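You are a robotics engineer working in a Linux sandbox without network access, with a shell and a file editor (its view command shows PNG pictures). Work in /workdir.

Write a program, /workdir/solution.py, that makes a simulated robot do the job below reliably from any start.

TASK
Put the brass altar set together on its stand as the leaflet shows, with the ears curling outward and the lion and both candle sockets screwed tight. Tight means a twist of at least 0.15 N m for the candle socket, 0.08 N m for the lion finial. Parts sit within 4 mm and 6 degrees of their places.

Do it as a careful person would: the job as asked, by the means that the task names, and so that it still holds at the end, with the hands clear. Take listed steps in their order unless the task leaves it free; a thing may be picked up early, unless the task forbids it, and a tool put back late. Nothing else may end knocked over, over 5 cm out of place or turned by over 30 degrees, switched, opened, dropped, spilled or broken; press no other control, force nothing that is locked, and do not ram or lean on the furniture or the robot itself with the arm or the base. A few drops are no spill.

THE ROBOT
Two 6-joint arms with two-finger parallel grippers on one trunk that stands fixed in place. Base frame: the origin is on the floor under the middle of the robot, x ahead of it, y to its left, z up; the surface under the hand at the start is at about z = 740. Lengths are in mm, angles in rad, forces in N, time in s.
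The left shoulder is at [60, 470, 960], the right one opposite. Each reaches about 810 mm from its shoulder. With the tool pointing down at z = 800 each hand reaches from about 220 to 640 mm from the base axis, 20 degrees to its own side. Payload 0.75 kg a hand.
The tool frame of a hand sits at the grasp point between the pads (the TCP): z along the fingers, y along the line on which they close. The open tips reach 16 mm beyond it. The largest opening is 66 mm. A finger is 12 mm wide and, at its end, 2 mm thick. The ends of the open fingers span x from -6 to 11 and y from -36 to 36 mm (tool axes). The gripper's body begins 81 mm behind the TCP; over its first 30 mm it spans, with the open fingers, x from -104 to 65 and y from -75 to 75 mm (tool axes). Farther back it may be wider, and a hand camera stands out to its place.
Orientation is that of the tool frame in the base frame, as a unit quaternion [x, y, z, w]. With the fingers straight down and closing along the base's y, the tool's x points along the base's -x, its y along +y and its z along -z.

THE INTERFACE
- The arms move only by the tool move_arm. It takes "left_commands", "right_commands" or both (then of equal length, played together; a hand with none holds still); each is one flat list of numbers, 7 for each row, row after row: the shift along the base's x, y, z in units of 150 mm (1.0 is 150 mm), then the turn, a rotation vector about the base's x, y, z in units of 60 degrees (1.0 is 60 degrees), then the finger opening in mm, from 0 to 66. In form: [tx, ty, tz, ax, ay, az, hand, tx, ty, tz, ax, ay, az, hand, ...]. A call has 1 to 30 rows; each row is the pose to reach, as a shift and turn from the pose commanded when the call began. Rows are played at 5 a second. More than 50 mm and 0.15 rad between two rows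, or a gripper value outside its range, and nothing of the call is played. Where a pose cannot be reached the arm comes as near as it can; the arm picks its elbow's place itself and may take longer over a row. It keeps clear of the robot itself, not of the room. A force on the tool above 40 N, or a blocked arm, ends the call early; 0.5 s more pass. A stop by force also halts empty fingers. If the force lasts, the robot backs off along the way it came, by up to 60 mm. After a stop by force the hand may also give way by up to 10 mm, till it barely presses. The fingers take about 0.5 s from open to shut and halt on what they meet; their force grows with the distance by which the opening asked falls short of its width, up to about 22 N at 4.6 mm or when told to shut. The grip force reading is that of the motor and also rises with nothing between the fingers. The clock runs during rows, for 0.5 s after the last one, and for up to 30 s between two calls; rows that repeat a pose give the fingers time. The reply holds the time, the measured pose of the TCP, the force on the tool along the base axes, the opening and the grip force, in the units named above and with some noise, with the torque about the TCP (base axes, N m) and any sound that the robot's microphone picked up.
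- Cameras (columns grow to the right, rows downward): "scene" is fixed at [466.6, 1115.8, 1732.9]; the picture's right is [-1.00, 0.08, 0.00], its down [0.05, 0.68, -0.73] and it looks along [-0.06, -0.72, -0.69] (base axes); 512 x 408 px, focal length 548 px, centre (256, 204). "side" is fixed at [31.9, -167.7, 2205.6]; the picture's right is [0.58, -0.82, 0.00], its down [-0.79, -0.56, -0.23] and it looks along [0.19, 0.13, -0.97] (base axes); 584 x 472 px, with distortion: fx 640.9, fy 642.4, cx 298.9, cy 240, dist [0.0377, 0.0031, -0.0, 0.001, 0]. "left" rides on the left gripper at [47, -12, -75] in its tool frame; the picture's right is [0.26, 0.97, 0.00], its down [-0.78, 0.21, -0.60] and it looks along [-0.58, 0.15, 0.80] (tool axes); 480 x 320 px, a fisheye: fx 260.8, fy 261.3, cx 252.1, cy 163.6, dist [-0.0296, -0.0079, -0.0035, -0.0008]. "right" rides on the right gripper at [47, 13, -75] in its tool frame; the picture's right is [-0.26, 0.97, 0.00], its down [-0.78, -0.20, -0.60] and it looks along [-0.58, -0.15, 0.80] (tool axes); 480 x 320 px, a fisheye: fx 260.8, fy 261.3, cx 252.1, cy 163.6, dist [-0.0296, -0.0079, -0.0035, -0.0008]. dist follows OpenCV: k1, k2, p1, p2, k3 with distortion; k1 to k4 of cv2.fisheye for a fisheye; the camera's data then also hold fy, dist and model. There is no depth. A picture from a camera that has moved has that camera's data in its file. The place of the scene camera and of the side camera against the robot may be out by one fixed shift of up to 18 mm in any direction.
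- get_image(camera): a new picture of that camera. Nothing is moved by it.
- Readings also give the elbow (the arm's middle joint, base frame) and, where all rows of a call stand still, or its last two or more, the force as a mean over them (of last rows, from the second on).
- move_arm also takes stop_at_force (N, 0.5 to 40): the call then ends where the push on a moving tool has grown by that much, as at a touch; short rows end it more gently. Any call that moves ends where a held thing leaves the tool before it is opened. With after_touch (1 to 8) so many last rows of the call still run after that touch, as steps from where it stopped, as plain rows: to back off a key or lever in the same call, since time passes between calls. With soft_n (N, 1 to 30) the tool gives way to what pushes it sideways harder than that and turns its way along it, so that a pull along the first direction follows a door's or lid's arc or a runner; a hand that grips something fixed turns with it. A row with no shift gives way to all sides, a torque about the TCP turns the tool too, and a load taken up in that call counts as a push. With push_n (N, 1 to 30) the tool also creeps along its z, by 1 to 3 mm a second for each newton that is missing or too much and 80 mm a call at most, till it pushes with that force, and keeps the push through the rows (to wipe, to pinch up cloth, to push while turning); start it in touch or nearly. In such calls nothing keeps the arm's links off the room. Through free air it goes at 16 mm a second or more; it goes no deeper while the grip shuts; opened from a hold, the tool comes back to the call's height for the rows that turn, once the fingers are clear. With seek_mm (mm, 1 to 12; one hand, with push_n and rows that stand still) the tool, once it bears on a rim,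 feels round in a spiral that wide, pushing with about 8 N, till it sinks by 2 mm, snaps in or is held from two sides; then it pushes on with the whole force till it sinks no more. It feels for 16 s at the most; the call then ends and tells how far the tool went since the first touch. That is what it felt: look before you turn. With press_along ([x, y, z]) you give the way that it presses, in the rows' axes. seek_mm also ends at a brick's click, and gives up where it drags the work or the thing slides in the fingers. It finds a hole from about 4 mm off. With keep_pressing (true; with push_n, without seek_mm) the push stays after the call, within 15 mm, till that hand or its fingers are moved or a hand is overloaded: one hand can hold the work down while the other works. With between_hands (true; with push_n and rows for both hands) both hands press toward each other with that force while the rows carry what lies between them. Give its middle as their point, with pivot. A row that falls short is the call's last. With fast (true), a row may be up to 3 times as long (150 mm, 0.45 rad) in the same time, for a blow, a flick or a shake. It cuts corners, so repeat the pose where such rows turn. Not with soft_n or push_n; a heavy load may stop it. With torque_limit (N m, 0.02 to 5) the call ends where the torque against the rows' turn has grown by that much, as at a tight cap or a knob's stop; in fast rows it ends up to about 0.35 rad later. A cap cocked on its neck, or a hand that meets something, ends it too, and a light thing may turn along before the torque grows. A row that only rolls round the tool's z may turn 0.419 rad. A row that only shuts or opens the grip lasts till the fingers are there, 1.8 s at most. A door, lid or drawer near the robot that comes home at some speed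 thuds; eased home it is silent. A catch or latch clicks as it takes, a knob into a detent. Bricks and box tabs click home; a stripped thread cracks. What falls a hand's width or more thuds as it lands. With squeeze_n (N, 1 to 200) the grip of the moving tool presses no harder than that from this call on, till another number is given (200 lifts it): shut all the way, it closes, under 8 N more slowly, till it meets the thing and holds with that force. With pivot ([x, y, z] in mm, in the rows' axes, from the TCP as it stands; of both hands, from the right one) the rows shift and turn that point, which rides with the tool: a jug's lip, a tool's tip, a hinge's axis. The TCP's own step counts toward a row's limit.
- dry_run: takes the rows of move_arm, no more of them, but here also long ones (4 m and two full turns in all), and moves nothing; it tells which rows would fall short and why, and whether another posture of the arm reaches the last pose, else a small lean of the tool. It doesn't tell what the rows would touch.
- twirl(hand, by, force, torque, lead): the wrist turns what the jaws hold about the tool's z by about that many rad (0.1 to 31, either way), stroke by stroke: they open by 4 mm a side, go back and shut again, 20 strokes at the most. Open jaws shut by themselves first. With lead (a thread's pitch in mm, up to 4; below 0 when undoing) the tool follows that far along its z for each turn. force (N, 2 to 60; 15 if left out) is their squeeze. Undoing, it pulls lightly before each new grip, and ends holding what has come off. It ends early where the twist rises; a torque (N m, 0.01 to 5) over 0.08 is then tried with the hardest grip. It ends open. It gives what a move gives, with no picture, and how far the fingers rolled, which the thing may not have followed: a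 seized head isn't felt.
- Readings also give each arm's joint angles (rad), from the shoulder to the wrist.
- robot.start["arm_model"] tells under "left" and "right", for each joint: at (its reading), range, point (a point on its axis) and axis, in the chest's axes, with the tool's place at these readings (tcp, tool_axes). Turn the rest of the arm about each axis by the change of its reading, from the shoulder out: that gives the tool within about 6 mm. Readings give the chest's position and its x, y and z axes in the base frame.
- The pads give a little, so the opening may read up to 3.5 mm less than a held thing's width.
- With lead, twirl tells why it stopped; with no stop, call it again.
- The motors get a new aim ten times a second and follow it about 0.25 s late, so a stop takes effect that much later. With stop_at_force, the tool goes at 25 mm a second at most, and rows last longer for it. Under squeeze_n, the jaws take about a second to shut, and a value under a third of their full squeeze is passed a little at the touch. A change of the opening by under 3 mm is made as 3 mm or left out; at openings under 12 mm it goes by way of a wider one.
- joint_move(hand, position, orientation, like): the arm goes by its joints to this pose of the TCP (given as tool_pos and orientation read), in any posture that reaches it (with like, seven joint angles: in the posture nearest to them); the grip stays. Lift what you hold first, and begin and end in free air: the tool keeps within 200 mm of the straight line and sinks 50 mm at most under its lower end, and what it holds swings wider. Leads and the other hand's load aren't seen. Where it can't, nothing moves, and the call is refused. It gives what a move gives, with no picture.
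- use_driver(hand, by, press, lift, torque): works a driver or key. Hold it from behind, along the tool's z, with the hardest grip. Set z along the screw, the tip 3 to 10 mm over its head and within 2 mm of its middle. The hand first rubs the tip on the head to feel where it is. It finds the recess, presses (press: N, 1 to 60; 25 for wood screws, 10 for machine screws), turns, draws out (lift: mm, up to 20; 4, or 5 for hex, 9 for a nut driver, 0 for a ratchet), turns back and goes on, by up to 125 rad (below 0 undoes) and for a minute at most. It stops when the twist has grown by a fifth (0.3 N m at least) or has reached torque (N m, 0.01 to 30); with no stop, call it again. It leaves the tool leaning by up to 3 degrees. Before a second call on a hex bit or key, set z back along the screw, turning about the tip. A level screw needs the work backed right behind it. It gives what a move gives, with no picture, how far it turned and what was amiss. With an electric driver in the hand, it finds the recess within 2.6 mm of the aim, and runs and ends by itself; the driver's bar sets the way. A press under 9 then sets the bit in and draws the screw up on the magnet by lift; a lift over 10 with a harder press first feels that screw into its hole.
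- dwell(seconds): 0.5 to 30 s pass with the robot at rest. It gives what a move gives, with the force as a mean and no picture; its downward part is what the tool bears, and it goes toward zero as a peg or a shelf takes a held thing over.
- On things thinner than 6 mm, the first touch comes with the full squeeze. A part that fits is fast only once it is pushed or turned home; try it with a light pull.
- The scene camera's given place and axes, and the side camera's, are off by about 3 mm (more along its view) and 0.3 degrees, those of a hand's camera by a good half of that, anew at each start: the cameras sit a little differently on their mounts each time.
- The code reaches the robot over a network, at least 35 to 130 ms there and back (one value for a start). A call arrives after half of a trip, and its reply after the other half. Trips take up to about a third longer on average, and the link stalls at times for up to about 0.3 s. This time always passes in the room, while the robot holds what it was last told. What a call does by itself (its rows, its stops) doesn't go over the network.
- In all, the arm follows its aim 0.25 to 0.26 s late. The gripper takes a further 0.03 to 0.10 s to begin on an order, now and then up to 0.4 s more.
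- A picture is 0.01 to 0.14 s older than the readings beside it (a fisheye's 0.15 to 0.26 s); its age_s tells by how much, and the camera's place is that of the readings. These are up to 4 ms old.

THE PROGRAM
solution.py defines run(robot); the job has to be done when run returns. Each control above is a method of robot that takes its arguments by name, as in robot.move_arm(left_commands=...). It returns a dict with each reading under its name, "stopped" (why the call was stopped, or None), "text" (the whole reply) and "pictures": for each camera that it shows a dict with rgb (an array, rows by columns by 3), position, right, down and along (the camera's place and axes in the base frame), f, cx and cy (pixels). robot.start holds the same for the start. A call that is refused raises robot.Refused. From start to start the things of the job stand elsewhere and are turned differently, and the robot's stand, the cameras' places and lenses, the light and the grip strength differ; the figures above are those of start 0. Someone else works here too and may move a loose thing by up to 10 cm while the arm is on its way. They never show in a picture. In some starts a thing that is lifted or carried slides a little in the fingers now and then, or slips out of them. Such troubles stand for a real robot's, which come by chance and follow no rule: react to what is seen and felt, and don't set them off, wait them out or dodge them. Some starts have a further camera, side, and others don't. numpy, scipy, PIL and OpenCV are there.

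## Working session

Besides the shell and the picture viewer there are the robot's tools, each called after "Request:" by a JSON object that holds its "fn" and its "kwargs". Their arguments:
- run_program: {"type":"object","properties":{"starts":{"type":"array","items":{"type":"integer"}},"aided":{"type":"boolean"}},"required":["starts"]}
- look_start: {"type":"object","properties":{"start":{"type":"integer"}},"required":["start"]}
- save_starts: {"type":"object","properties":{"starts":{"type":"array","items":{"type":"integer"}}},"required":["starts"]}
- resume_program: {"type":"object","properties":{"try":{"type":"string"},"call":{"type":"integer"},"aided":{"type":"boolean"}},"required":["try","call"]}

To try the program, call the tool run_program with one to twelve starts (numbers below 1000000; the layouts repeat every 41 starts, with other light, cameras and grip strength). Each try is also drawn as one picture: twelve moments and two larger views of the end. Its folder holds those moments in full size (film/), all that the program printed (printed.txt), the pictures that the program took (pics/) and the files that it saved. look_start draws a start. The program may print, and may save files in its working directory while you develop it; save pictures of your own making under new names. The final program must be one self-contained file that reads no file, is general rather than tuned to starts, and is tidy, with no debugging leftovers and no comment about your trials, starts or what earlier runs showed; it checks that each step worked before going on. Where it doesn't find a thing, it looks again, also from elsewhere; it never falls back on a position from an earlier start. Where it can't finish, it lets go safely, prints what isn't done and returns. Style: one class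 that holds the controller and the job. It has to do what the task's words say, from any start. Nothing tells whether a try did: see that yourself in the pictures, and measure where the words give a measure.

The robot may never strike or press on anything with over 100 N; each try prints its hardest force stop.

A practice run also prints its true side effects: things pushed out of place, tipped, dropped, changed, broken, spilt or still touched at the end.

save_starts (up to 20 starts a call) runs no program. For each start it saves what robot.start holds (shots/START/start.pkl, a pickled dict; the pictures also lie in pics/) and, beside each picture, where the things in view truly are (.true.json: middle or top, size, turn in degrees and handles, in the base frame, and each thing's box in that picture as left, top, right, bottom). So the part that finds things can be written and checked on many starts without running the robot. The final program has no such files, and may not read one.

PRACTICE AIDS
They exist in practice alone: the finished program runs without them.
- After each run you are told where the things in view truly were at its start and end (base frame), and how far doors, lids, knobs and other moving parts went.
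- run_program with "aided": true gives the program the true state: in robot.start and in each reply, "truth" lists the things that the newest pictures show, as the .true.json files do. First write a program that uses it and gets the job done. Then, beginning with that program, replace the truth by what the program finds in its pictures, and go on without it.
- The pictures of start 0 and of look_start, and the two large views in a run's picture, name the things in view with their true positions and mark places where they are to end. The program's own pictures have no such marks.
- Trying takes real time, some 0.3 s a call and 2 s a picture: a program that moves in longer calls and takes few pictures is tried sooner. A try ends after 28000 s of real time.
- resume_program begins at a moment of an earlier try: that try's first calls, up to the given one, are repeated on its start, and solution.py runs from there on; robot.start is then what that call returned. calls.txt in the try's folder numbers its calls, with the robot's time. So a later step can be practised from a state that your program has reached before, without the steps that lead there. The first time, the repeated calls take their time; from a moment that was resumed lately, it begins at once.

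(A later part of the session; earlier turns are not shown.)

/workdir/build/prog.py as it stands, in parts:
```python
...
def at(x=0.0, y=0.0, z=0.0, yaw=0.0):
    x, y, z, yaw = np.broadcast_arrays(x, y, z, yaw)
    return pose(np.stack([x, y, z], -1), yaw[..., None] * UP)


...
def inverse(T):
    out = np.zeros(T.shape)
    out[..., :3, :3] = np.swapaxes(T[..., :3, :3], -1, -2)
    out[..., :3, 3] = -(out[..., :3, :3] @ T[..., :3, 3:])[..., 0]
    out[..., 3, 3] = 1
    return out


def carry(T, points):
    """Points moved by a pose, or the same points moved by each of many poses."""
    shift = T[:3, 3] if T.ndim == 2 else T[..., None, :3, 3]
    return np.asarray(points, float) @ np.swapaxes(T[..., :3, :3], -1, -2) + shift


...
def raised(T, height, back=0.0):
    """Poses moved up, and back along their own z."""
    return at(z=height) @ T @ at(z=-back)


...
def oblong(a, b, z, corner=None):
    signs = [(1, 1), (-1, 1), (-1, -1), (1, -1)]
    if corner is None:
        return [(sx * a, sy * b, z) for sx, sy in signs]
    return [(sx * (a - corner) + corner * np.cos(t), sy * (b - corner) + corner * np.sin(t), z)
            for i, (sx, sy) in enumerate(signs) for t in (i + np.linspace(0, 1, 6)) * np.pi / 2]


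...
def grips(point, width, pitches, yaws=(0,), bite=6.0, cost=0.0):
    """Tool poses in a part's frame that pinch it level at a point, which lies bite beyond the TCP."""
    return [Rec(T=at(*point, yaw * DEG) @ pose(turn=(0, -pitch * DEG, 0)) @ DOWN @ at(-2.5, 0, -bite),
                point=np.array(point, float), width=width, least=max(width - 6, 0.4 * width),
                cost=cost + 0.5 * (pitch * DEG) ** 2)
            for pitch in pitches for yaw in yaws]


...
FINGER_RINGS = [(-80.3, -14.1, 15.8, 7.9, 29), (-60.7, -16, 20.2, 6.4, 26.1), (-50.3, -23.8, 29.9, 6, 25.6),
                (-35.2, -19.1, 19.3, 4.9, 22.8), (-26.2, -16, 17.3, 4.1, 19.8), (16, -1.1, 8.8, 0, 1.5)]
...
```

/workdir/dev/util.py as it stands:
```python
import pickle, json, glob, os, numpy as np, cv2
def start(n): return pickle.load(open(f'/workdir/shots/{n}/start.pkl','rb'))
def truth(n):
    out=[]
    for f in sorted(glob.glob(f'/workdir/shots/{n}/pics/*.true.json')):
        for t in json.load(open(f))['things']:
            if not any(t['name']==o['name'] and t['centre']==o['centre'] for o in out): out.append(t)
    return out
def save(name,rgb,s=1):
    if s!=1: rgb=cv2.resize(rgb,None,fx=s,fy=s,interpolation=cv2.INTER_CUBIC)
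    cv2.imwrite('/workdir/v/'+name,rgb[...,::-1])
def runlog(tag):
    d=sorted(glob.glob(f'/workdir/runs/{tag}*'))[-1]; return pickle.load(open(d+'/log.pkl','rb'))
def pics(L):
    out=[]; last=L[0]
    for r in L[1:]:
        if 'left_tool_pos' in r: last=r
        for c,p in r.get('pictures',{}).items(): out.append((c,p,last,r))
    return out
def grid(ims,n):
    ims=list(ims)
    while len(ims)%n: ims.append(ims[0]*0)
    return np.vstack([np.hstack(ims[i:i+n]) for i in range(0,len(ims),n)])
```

View /workdir/v/a.png

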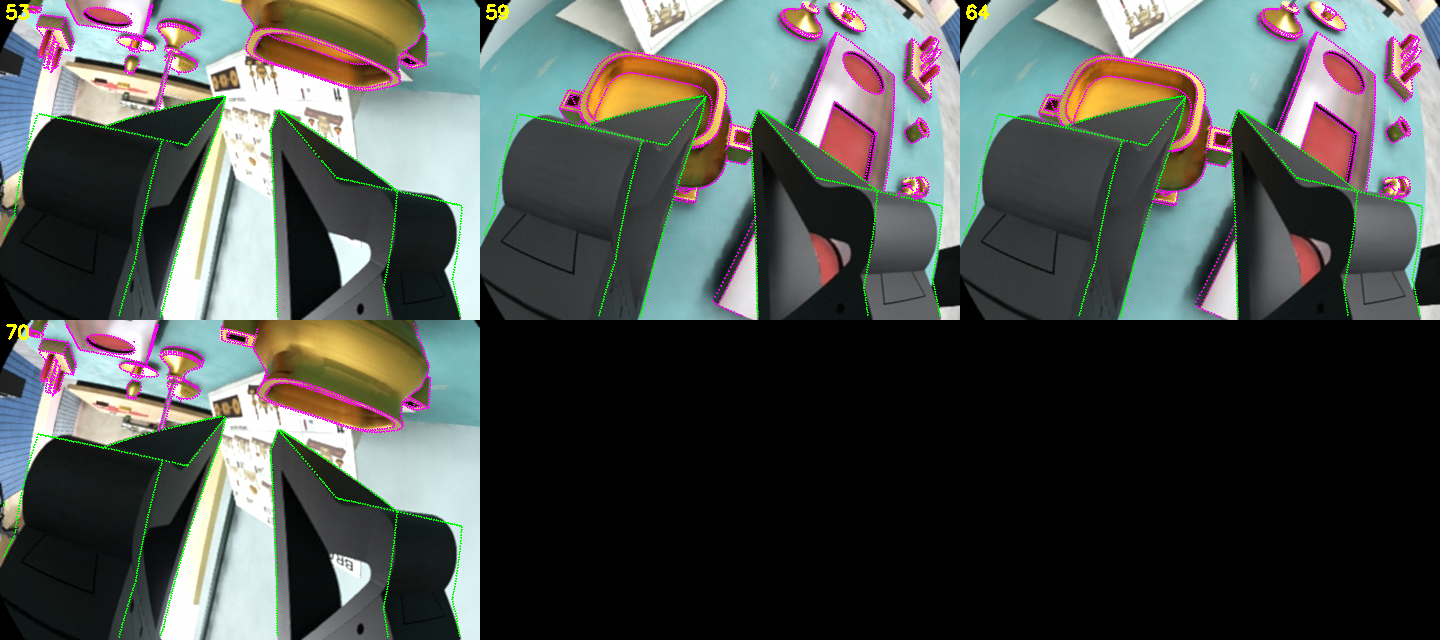

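```bash
cd /workdir/runs; grep -H "leg burner.*slide" 02[4-6]_start*/said.txt 030_start*/said.txt | cut -c1-120; cd ../dev; export OMP_NUM_THREADS=1; cat > t4.py <<'E'
from off import *
# depth by which the fingers cut the burner's mouth, for wall pinches
ring=lambda a,b,z,c: np.concatenate([np.linspace(p,q,8) for p,q in zip(oblong(a,b,z,c),np.roll(oblong(a,b,z,c),-1,0))])
wall=np.r_[ring(40.6,28,102.6,18.7),ring(35.9,25,102.7,16.2),ring(38.6,26.2,97.3,16.2),ring(35.5,24.9,97,15.6),ring(38.5,26.1,87.7,16.8)]
R=np.array(FINGER_RINGS)
def cut(T,gap):
    p=carry(inverse(T),wall); z=p[:,2]; x0,x1,y0,y1=[np.interp(z,R[:,0],R[:,k]) for k in (1,2,3,4)]
    y=abs(p[:,1])-gap/2
    return np.min([p[:,0]-x0,x1-p[:,0],y-y0,y1-y,16-z],0).max()
for pitch in (20,35,50,60,66):
  for y,z in ((0,95),(-4,97),(-4,99),(-4,101),(-4,103),(0,101),(0,103),(-8,101)):
    out=[]
    for s,yaw in ((1,90),(-1,90),(1,270),(-1,270)):
        T=grips((37.5,0,z),5,[s*pitch],[yaw],9)[0].T; T=at(y=y*-np.sign(T[1,2]))@T
        tip=carry(T,[(-1.1,0,16),(8.8,0,16)])[:,2].min()
        lift=next(h for h in np.arange(0,20,.5) if cut(raised(T,h),21)<0)
        out.append((float(lift),round(102.6-float(tip),1)))
    print(pitch,y,z,out[:2])
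E
python t4.py
```

```text
024_start1/said.txt:[49] leg burner left cost 14.73 pitch 60.0 width 5 slide
024_start13/said.txt:[38] leg burner left cost 5.34 pitch 35.0 width 5 slide
024_start15/said.txt:[48] leg burner left cost 5.69 pitch 20.0 width 5 slide
024_start8/said.txt:[38] leg burner left cost 4.35 pitch 30.0 width 56 slide
025_start23/said.txt:[38] leg burner left cost 5.43 pitch 35.0 width 5 slide
025_start30/said.txt:[122] leg burner left cost 6.37 pitch 20.0 width 5 slide
026_start1/said.txt:[48] leg burner left cost 15.0 pitch 60.0 width 5 slide
026_start1/said.txt:[53] leg burner left cost 19.64 pitch 60.0 width 5 slide
026_start1/said.txt:[67] leg burner left cost 6.44 pitch 30.0 width 56 slide
026_start15/said.txt:[50] leg burner left cost 5.7 pitch 20.0 width 5 slide
026_start20/said.txt:[86] leg burner left cost 5.04 pitch 30.0 width 56 slide
026_start38/said.txt:[61] leg burner left cost 4.63 pitch 20.0 width 5 slide
026_start40/said.txt:[51] leg burner left cost 4.77 pitch 20.0 width 5 slide
026_start8/said.txt:[66] leg burner left cost 4.48 pitch 30.0 width 56 slide
030_start42/said.txt:[50] leg burner left cost 14.58 pitch 60.0 width 5 slide
030_start42/said.txt:[56] leg burner left cost 11.45 pitch 60.0 width 5 slide
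030_start42/said.txt:[62] leg burner left cost 13.87 pitch 60.0 width 5 slide
030_start42/said.txt:[67] leg burner left cost 13.73 pitch 60.0 width 5 slide
030_start46/said.txt:[38] leg burner left cost 7.68 pitch 35.0 width 5 slide
030_start48/said.txt:[38] leg burner left cost 4.28 pitch 45.0 width 56 slide
030_start49/said.txt:[69] leg burner left cost 4.43 pitch 30.0 width 56 slide
030_start54/said.txt:[38] leg burner left cost 5.34 pitch 35.0 width 5 slide
030_start56/said.txt:[49] leg burner left cost 5.53 pitch 20.0 width 5 slide
030_start61/said.txt:[88] leg burner left cost 4.37 pitch 30.0 width 56 slide
20 0 95 [(0.0, 16.3), (0.0, 15.4)]
20 -4 97 [(0.0, 14.3), (0.0, 13.4)]
20 -4 99 [(0.0, 12.3), (0.0, 11.4)]
20 -4 101 [(0.0, 10.3), (0.0, 9.4)]
20 -4 103 [(0.0, 8.3), (0.0, 7.4)]
20 0 101 [(0.0, 10.3), (0.0, 9.4)]
20 0 103 [(0.0, 8.3), (0.0, 7.4)]
20 -8 101 [(0.0, 10.3), (0.0, 9.4)]
35 0 95 [(0.0, 16.9), (0.0, 15.4)]
35 -4 97 [(0.0, 14.9), (0.0, 13.4)]
35 -4 99 [(0.0, 12.9), (0.0, 11.4)]
35 -4 101 [(0.0, 10.9), (0.0, 9.4)]
35 -4 103 [(0.0, 8.9), (0.0, 7.4)]
35 0 101 [(0.0, 10.9), (0.0, 9.4)]
35 0 103 [(0.0, 8.9), (0.0, 7.4)]
35 -8 101 [(0.0, 10.9), (0.0, 9.4)]
50 0 95 [(3.5, 16.9), (5.0, 14.9)]
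50 -4 97 [(0.0, 14.9), (1.5, 12.9)]
50 -4 99 [(0.0, 12.9), (0.0, 10.9)]
50 -4 101 [(0.0, 10.9), (0.0, 8.9)]
50 -4 103 [(0.0, 8.9), (0.0, 6.9)]
50 0 101 [(0.0, 10.9), (0.0, 8.9)]
50 0 103 [(0.0, 8.9), (0.0, 6.9)]
50 -8 101 [(0.0, 10.9), (0.0, 8.9)]
60 0 95 [(7.5, 16.6), (9.0, 14.2)]
60 -4 97 [(4.5, 14.6), (6.5, 12.2)]
60 -4 99 [(2.5, 12.6), (4.5, 10.2)]
60 -4 101 [(0.5, 10.6), (2.5, 8.2)]
60 -4 103 [(0.0, 8.6), (0.5, 6.2)]
60 0 101 [(1.5, 10.6), (3.0, 8.2)]
60 0 103 [(0.0, 8.6), (1.0, 6.2)]
60 -8 101 [(0.0, 10.6), (1.5, 8.2)]
66 0 95 [(10.5, 16.2), (12.0, 13.7)]
66 -4 97 [(7.5, 14.2), (9.5, 11.7)]
66 -4 99 [(5.5, 12.2), (7.5, 9.7)]
66 -4 101 [(3.5, 10.2), (5.5, 7.7)]
66 -4 103 [(1.5, 8.2), (3.5, 5.7)]
66 0 101 [(4.5, 10.2), (6.0, 7.7)]
66 0 103 [(2.5, 8.2), (4.0, 5.7)]
66 -8 101 [(2.5, 10.2), (5.0, 7.7)]
```

```bash
cd /workdir; wc -l src/*; ls dev runs | head -120
```

```text
   244 src/a_geom.py
   162 src/b_see.py
   141 src/c_arm.py
   170 src/d_parts.py
   545 src/e_job.py
   371 src/f_plan.py
   600 src/g_work.py
  2233 total
dev:
__pycache__
ba3.py
chk.py
crops.py
design.py
ed.py
endchk.py
events.py
far.py
fell.py
l10.py
l8.py
l9.py
lf.py
lf2.py
lf3.py
lion_end.py
lion_turn.py
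lionyaw.py
lw.py
m_014_start19.pkl
meas.py
off.py
p1.py
p1l.py
p1s.py
p2.py
p3.py
p3s.py
passive.py
pin.pkl
pin.py
plan1.py
plan2.py
s1.py
s2.py
s3.py
s4.py
said.py
seeds.py
sh.py
snap.py
strokes.py
t1.py
t2.py
t3.py
t4.py
thr.py
thr2.py
thr3.py
thr4.py
top.py
top2.py
util.py
why.py
wrap.py
x_lift.py
x_noears.py
x_screw.py
x_screw2.py
x_screw3.py
x_survey.py
x_views.py

runs:
004_start1
005_start0
006_start0
007_start0
008_start0
009_start12
009_start3
009_start5
009_start8
010_start3
010_start5
011_start1
011_start17
011_start2
011_start6
012_start12
012_start19
013_start12
013_start19
013_start2
014_start12
014_start19
014_start3
015_start19
016_start19
017_start19
018_start19
019_start19
020_start19
021_start0
021_start2
021_start3
021_start4
021_start6
021_start7
022_start7
023_start10
023_start11
023_start13
023_start14
023_start15
023_start16
023_start18
023_start20
023_start21
023_start5
023_start8
023_start9
024_start0
024_start1
024_start11
024_start13
024_start15
024_start19
```

```bash
cd /workdir; cat src/d_parts.py
```

```text
from c_arm import *


# ---------------------------------------------------------------- the parts

def bored(profile, bore=4.6, n=36):
    top = profile[-1][1]
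    return turned([(bore, 0)] + profile + [(bore, top), (bore - 0.8, top - 1)], n=n)


def grips(point, width, pitches, yaws=(0,), bite=6.0, cost=0.0):
    """Tool poses in a part's frame that pinch it level at a point, which lies bite beyond the TCP."""
    return [Rec(T=at(*point, yaw * DEG) @ pose(turn=(0, -pitch * DEG, 0)) @ DOWN @ at(-2.5, 0, -bite),
                point=np.array(point, float), width=width, least=max(width - 6, 0.4 * width),
                cost=cost + 0.5 * (pitch * DEG) ** 2)
            for pitch in pitches for yaw in yaws]


def opening_for(width):
    return min(width + 16, 66)


def lying(shape, dip=0.0, roll=0.0):
    """A part's pose on its side over the origin, with its top dipping so many degrees."""
    T = pose(turn=(0, (90 + dip) * DEG, 0)) @ at(yaw=roll * DEG)
    points = carry(T, shape.V)
    return pose(-np.r_[points[:, :2].mean(0), points[:, 2].min()]) @ T


def part(pieces, solids, kg=0.0, turns=24, holds=(), sides=(), stands=True, thread=None, drags=()):
    """A kind of part. It looks the same after each of so many turns; sides are its ways to lie (dip, roll), the two
    steadiest first, and drags are holds that only serve to slide it along the table."""
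    shape = mesh(pieces)
    holds = [hold for hold in holds if clearance(hold.T, GRIPPER_BALLS, solids) > 4]
    spots = np.r_[shape.V, shape.V[shape.Q].mean(1)]
    balls, apart = [], np.full(len(spots), np.inf)
    while len(balls) < 20 or apart.max() > 16 and len(balls) < 70:
        balls.append(np.r_[spots[apart.argmax()], 3.0])
        apart = np.minimum(apart, length(spots - balls[-1][:3]))
    rests = [np.eye(4)] * stands + [lying(shape, *side) for side in sides]
    return Rec(mesh=shape, solids=solids, kg=kg, turns=turns, holds=holds, drags=holds + list(drags), thread=thread,
               balls=np.array(balls), rests=rests, steady=np.array(rests[:stands + 2 * (turns == 1)]),
               footing=length(carry(rests[0], shape.V)[:, :2]).max(), stuff=np.bincount(shape.stuff).argmax())


def threaded(turns, firm, press, height, width, bite, flats=None, purchase=1.0):
    """A part that runs down its thread in so many turns and is tight at a firm twist (N m, with a margin and at the
    least). It is pressed down (N, at first and at most) and turned by a grip at a height, at best with the fingers on
    flats at these angles. Purchase is the twist that its base takes for each N on it before it turns along."""
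    return Rec(turns=turns, firm=firm, press=press, flats=flats, purchase=purchase,
               holds=grips((0, 0, height), width, (0, 8, 15, 25, 35, 45, 55, -8, -15, -25, -35, -45), bite=bite))


STAND_FLOOR, STAND_TOP, STICK_X, ROD_TOP = 24.2, 31.0, 138.2, 163.8
EAR_BAND = [(-4.5, 0, 4.5, 0), (-4.5, 19.3, 4.5, 19.3), (-6.1, 19.9, 7, 19.4), (0, 38.5, 13.8, 35.6),
            (2.3, 45.7, 13.7, 45.7), (1.2, 57.2, 12.4, 56.9), (4.1, 69, 14.8, 65.8), (11.9, 82.4, 16.8, 70),
            (19.5, 84.7, 22.7, 67.7), (28.1, 82.2, 29.4, 72.9)]
FINGER_RINGS = [(-80.3, -14.1, 15.8, 7.9, 29), (-60.7, -16, 20.2, 6.4, 26.1), (-50.3, -23.8, 29.9, 6, 25.6),
                (-35.2, -19.1, 19.3, 4.9, 22.8), (-26.2, -16, 17.3, 4.1, 19.8), (16, -1.1, 8.8, 0, 1.5)]
FINGERS = [mesh([loft([[(x1, s * y1, z), (x0, s * y1, z), (x0, s * y0, z), (x1, s * y0, z)][::s]
                       for z, x0, x1, y0, y1 in FINGER_RINGS], DARK)]) for s in (1, -1)]
ANY_PITCH = (-90, -75, -60, -45, -30, -15, 0, 15, 30, 45, 60, 75, 90)

KINDS = {
    "stand": part(
        [boxy([(1, 1, 11), (190, 58, 11), (190, 58, STAND_TOP), (175, 41, STAND_TOP)], WOOD, capped=False),
         boxy([(97, 54, STAND_TOP), (43.2, 32.2, STAND_TOP), (43.2, 32.2, STAND_FLOOR), (1, 1, STAND_FLOOR)],
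              [WOOD, WOOD, RED], capped=False)]
        + [turned([(52, STAND_TOP), (37.4, STAND_TOP), (37.4, STAND_FLOOR), (1, STAND_FLOOR)], [WOOD, WOOD, RED], 48,
                  at(x), False) for x in (-STICK_X, STICK_X)],
        [solid(190, 58, 0, STAND_TOP)], turns=2),
    "rack": part([boxy([(100, 30, 0), (100, 30, 24)], PINE)], [solid(100, 30, 0, 24)], turns=2),
    "burner": part(
        [boxy([(41.1, 30.2, 0), (41.1, 30.2, 9)]),
         boxy([(29.9, 16.9, 34.8, 11.9), (42.2, 30.8, 36.6, 15.5), (50.6, 33.1, 53.4, 21), (52.8, 36.4, 62.8, 22.5),
               (49.6, 33.7, 73, 21.3), (38.5, 26.1, 87.7, 16.8), (38.6, 26.2, 97.3, 16.2), (40.2, 27.6, 100.9, 17.3),
               (40.6, 28, 102.6, 18.7), (35.9, 25, 102.7, 16.2), (34.8, 24.6, 86.4, 14.6)])]
        + [boxy([(9, 7.8, 54.3), (9, 7.8, 76.9), (5.5, 4.7, 76.9), (5.5, 4.7, 60)], place=at(x)) for x in (-59.2, 59.2)]
        + [turned([(5.2, 9), (5.2, 35)], n=12, place=at(x, y)) for x in (-30, 30) for y in (-20, 20)],
        [solid(41, 30, 0, 40), solid(53, 36.5, 36, 78, 21), solid(41, 28, 78, 103, 16), solid(68, 8, 54, 77)],
        0.5, 2, grips((0, 0, 95), 56, (-55, -45, -30, -15, 0, 15, 30, 45, 55, 65), bite=6),
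        drags=grips((37.5, 0, 95), 5, (-60, -50, -35, -20, 0, 20, 35, 50, 60), (90, 270), 9, 1.0)
        + grips((61, 0, 67), 16, (30, 45, 60, 75), (180,), 11, 1.0)),
    "ear": part(
        [loft([[(x1, 3.8, z1), (x0, 3.8, z0), (x0, -3.8, z0), (x1, -3.8, z1)] for x0, z0, x1, z1 in EAR_BAND], BRASS)],
        [solid(10, 4, 0, 66, x=4), solid(13, 4, 66, 85, x=16)],
        0.06, 1, grips((6.5, 0, 55), 7.5, ANY_PITCH, (0, 180), 8) + grips((10, 0, 69), 7.5, ANY_PITCH, (0, 180), 8, 0.7)
        + grips((4, 0, 29), 7.5, (-135, -110, -90, -70, 70, 90, 110, 135), (0, 180), 8, 0.3)
        + grips((7, 0, 52), 11.5, (-120, -105, -90, -75, -60, 60, 75, 90, 105, 120), (90, 270), 14, 1.5),
        [(0, 90), (0, -90), (-18.9, 0), (11.7, 180)], stands=False),
    "lid": part(
        [boxy([(35, 23, 0, 14.8), (35, 23.5, 5.9, 13), (39.6, 27.2, 6, 17.3), (40.6, 28.1, 15.8, 18.6),
               (35.4, 23.9, 20.3, 14.4), (27.4, 19.2, 28.4, 12), (13.2, 11.9, 33.9, 6.7)]),
         turned([(2.1, 30), (2.1, 42.6)], STEEL, 12)],
        [solid(41, 28, 0, 19, 16), solid(29, 20, 19, 33, 12), drum(3, 33, 43)],
        0.12, 2, grips((0, 0, 13.5), 56, (-45, -30, -15, 0, 15, 30, 45, 55), bite=12)
        + grips((0, 0, 40), 4, (-45, -30, 0, 30, 45, 60), range(0, 180, 20), 14, 2.0)),
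    "lion": part(
        [turned([(3.5, 4), (3.8, 0), (13.8, 0), (13.8, 9.5)]), blob((-3.5, 0, 18.7), (12.1, 9, 7.8), 1.6),
         blob((3.4, 0, 25.5), (8.7, 8.6, 9.1)), blob((4.2, 0, 37.5), (9.5, 9.6, 11.5), -2.4),
         blob((12.5, 0, 36.9), (5.7, 5, 4.1)), blob((-12.5, 0, 28.6), (3.8, 3.7, 10.6))]
        + [blob((5.2, y, 48.1), (2.3, 2.3, 2.3)) for y in (-7.8, 7.8)]
        + [loft([circle(2.5, 9.5, 12) + (10.9, y, 0), circle(2.5, 27, 12) + (7.9, y, 0)], BRASS) for y in (-6.1, 6.1)],
        [drum(14, 0, 10), solid(17, 10, 10, 50, 9, x=1)],
        0.08, 1, grips((0, 0, 6), 27.6, (-135, -110, -90, -75, -60, -50, -40, -32, 32, 40, 50, 60, 75, 90, 110, 135),
                       (60, 75, 90, 105, 120, 240, 255, 270, 285, 300), 10)
        + grips((0, 0, 5.5), 26, (-45, -30, -15, 0, 15, 30, 45, 60), (-22.5, 22.5, 157.5, 202.5), 12.5),
        [(7.5, 90), (7.5, -90)],
        thread=threaded(6, (0.21, 0.15), (11, 14), 5.5, 27, 12.5, np.array([-22.5, 22.5]) * DEG)),
    "foot": part(
        [turned([(35, 0), (36, 8.5), (32, 8.7), (32.5, 12.1), (27.2, 15.4), (19, 21.6), (12.6, 29.4), (12.2, 35.7),
                 (13.2, 37.6), (14.3, 40), (13.4, 41.8)], n=48), turned([(2.8, 38), (2.8, ROD_TOP)], STEEL, 16)],
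        [drum(36, 0, 14), drum(22, 14, 24), drum(14.5, 24, 42), drum(3, 42, 164)],
        0.3, 24, grips((0, 0, 100), 6, ANY_PITCH, bite=8) + grips((0, 0, 37), 27, ANY_PITCH, bite=10)
        + grips((0, 0, 125), 6, (-75, -68, -60, 60, 68, 75), bite=11, cost=0.5), [(11.4, 0)]),
    "baluster": part(
        [bored([(13.4, 0), (14.7, 1.9), (17.5, 6.3), (19.8, 12.2), (20.5, 17.1), (19.2, 23.9), (16.8, 29.1),
                (12.6, 36.5), (11.9, 42.1), (12.5, 46)])],
        [drum(20.5, 0, 30), drum(14, 30, 46)],
        0.15, 24, grips((0, 0, 20), 41, ANY_PITCH, bite=8) + grips((0, 0, 41), 25, ANY_PITCH, bite=10), [(10, 0)]),
    "catcher": part(
        [bored([(11.9, 0), (19.6, 3), (31.1, 8.2), (42.4, 12.2), (42.7, 13.3), (30, 9.1), (18, 6), (10.2, 6.6),
                (10.4, 22.6), (12, 25.1), (12.6, 26)], n=48)],
        [drum(20, 0, 7), drum(43, 7, 13.5), drum(12.6, 13, 26)],
        0.12, 24, grips((0, 0, 20), 23, (-45, -30, -15, 0, 15, 30, 45, 55), bite=10)),
    "sleeve": part(
        [bored([(12.4, 0), (12.5, 3.6), (9.2, 7.8), (9.8, 16.5), (11.9, 19.7), (9.1, 25.1), (10.3, 32.6),
                (11.8, 36.3), (12.5, 40)])],
        [drum(12.5, 0, 40)], 0.06, 24, grips((0, 0, 24), 23, ANY_PITCH, bite=8), [(0, 0)]),
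    "socket": part(
        [turned([(12.4, 0), (13.4, 11.8), (12.3, 13.5), (13.1, 29.6), (15.2, 31.6), (15.6, 32), (10.3, 32),
                 (10.3, 15)])],
        [drum(13.5, 0, 29), drum(15.6, 29, 32)], 0.06, 24, grips((0, 0, 19), 27, ANY_PITCH, bite=9), [(-4, 0)],
        thread=threaded(4, (0.25, 0.17), (10, 25), 20, 28, 11, purchase=0.0125)),
    "candle": part(
        [turned([(7.8, 0), (7.8, 65.6), (3.1, 71.9)], RED, 24)],
        [drum(8, 0, 76)], 0.015, 24,
        grips((0, 0, 52), 16, ANY_PITCH, bite=8)
        + grips((0, 0, 31), 16, (-105, -90, -75, -60, 60, 75, 90, 105), bite=8), [(0, 0)]),
}
RACK_SLOTS = [("candle", -80), ("ear", -32.3), ("ear", 23.6), ("candle", 80)]
RACKED = ("ear", "candle")
RACK_FLOOR = 5.0


def spot_at(T):
    """A place on the table, as a seat."""
    return Rec(base=None, T=T, rise=0.0, play=2.0, rest=0.0, snug=False)


def seats_on(stand):
    """The parts' places in the leaflet's order. A part enters its seat from rise above it, has some play there, and
    stays at rest above it until it is screwed down. A snug one has to be pressed home."""
    def seat(kind, base, T, rise, play, rest=0.0, snug=False):
        seats.append(Rec(kind=kind, base=base, T=T, rise=rise, play=play, rest=rest, snug=snug, thing=None,
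                         turn=np.eye(4), turned=0.0, run=0.0, done=False))
        return seats[-1]

    seats, ground = [], Rec(thing=stand, base=None, done=True)
    burner = seat("burner", ground, at(z=STAND_FLOOR), 6.8, 1.5)
    for yaw in (0, np.pi):
        seat("ear", burner, at(yaw=yaw) @ at(59.2, 0, 58.8), 18.2, 0.8)
    seat("lion", seat("lid", burner, at(z=96.4), 6.2, 1.0), at(z=34.6, yaw=5 * DEG), 8.0, 0.6, 6.2)
    feet = [seat("foot", ground, at(x, 0, STAND_FLOOR), 6.8, 1.0) for x in (-STICK_X, STICK_X)]
    for kind, z in (("baluster", 41.8), ("catcher", 87.8), ("sleeve", 113.8)):
        for foot in feet:
            seat(kind, foot, at(z=z), ROD_TOP - z, 0.8)
    for socket in [seat("socket", foot, at(z=153.8), ROD_TOP - 153.8, 0.6, 3.8) for foot in feet]:
        seat("candle", socket, at(z=15), 17, 1.2, snug=True)
    return seats
```

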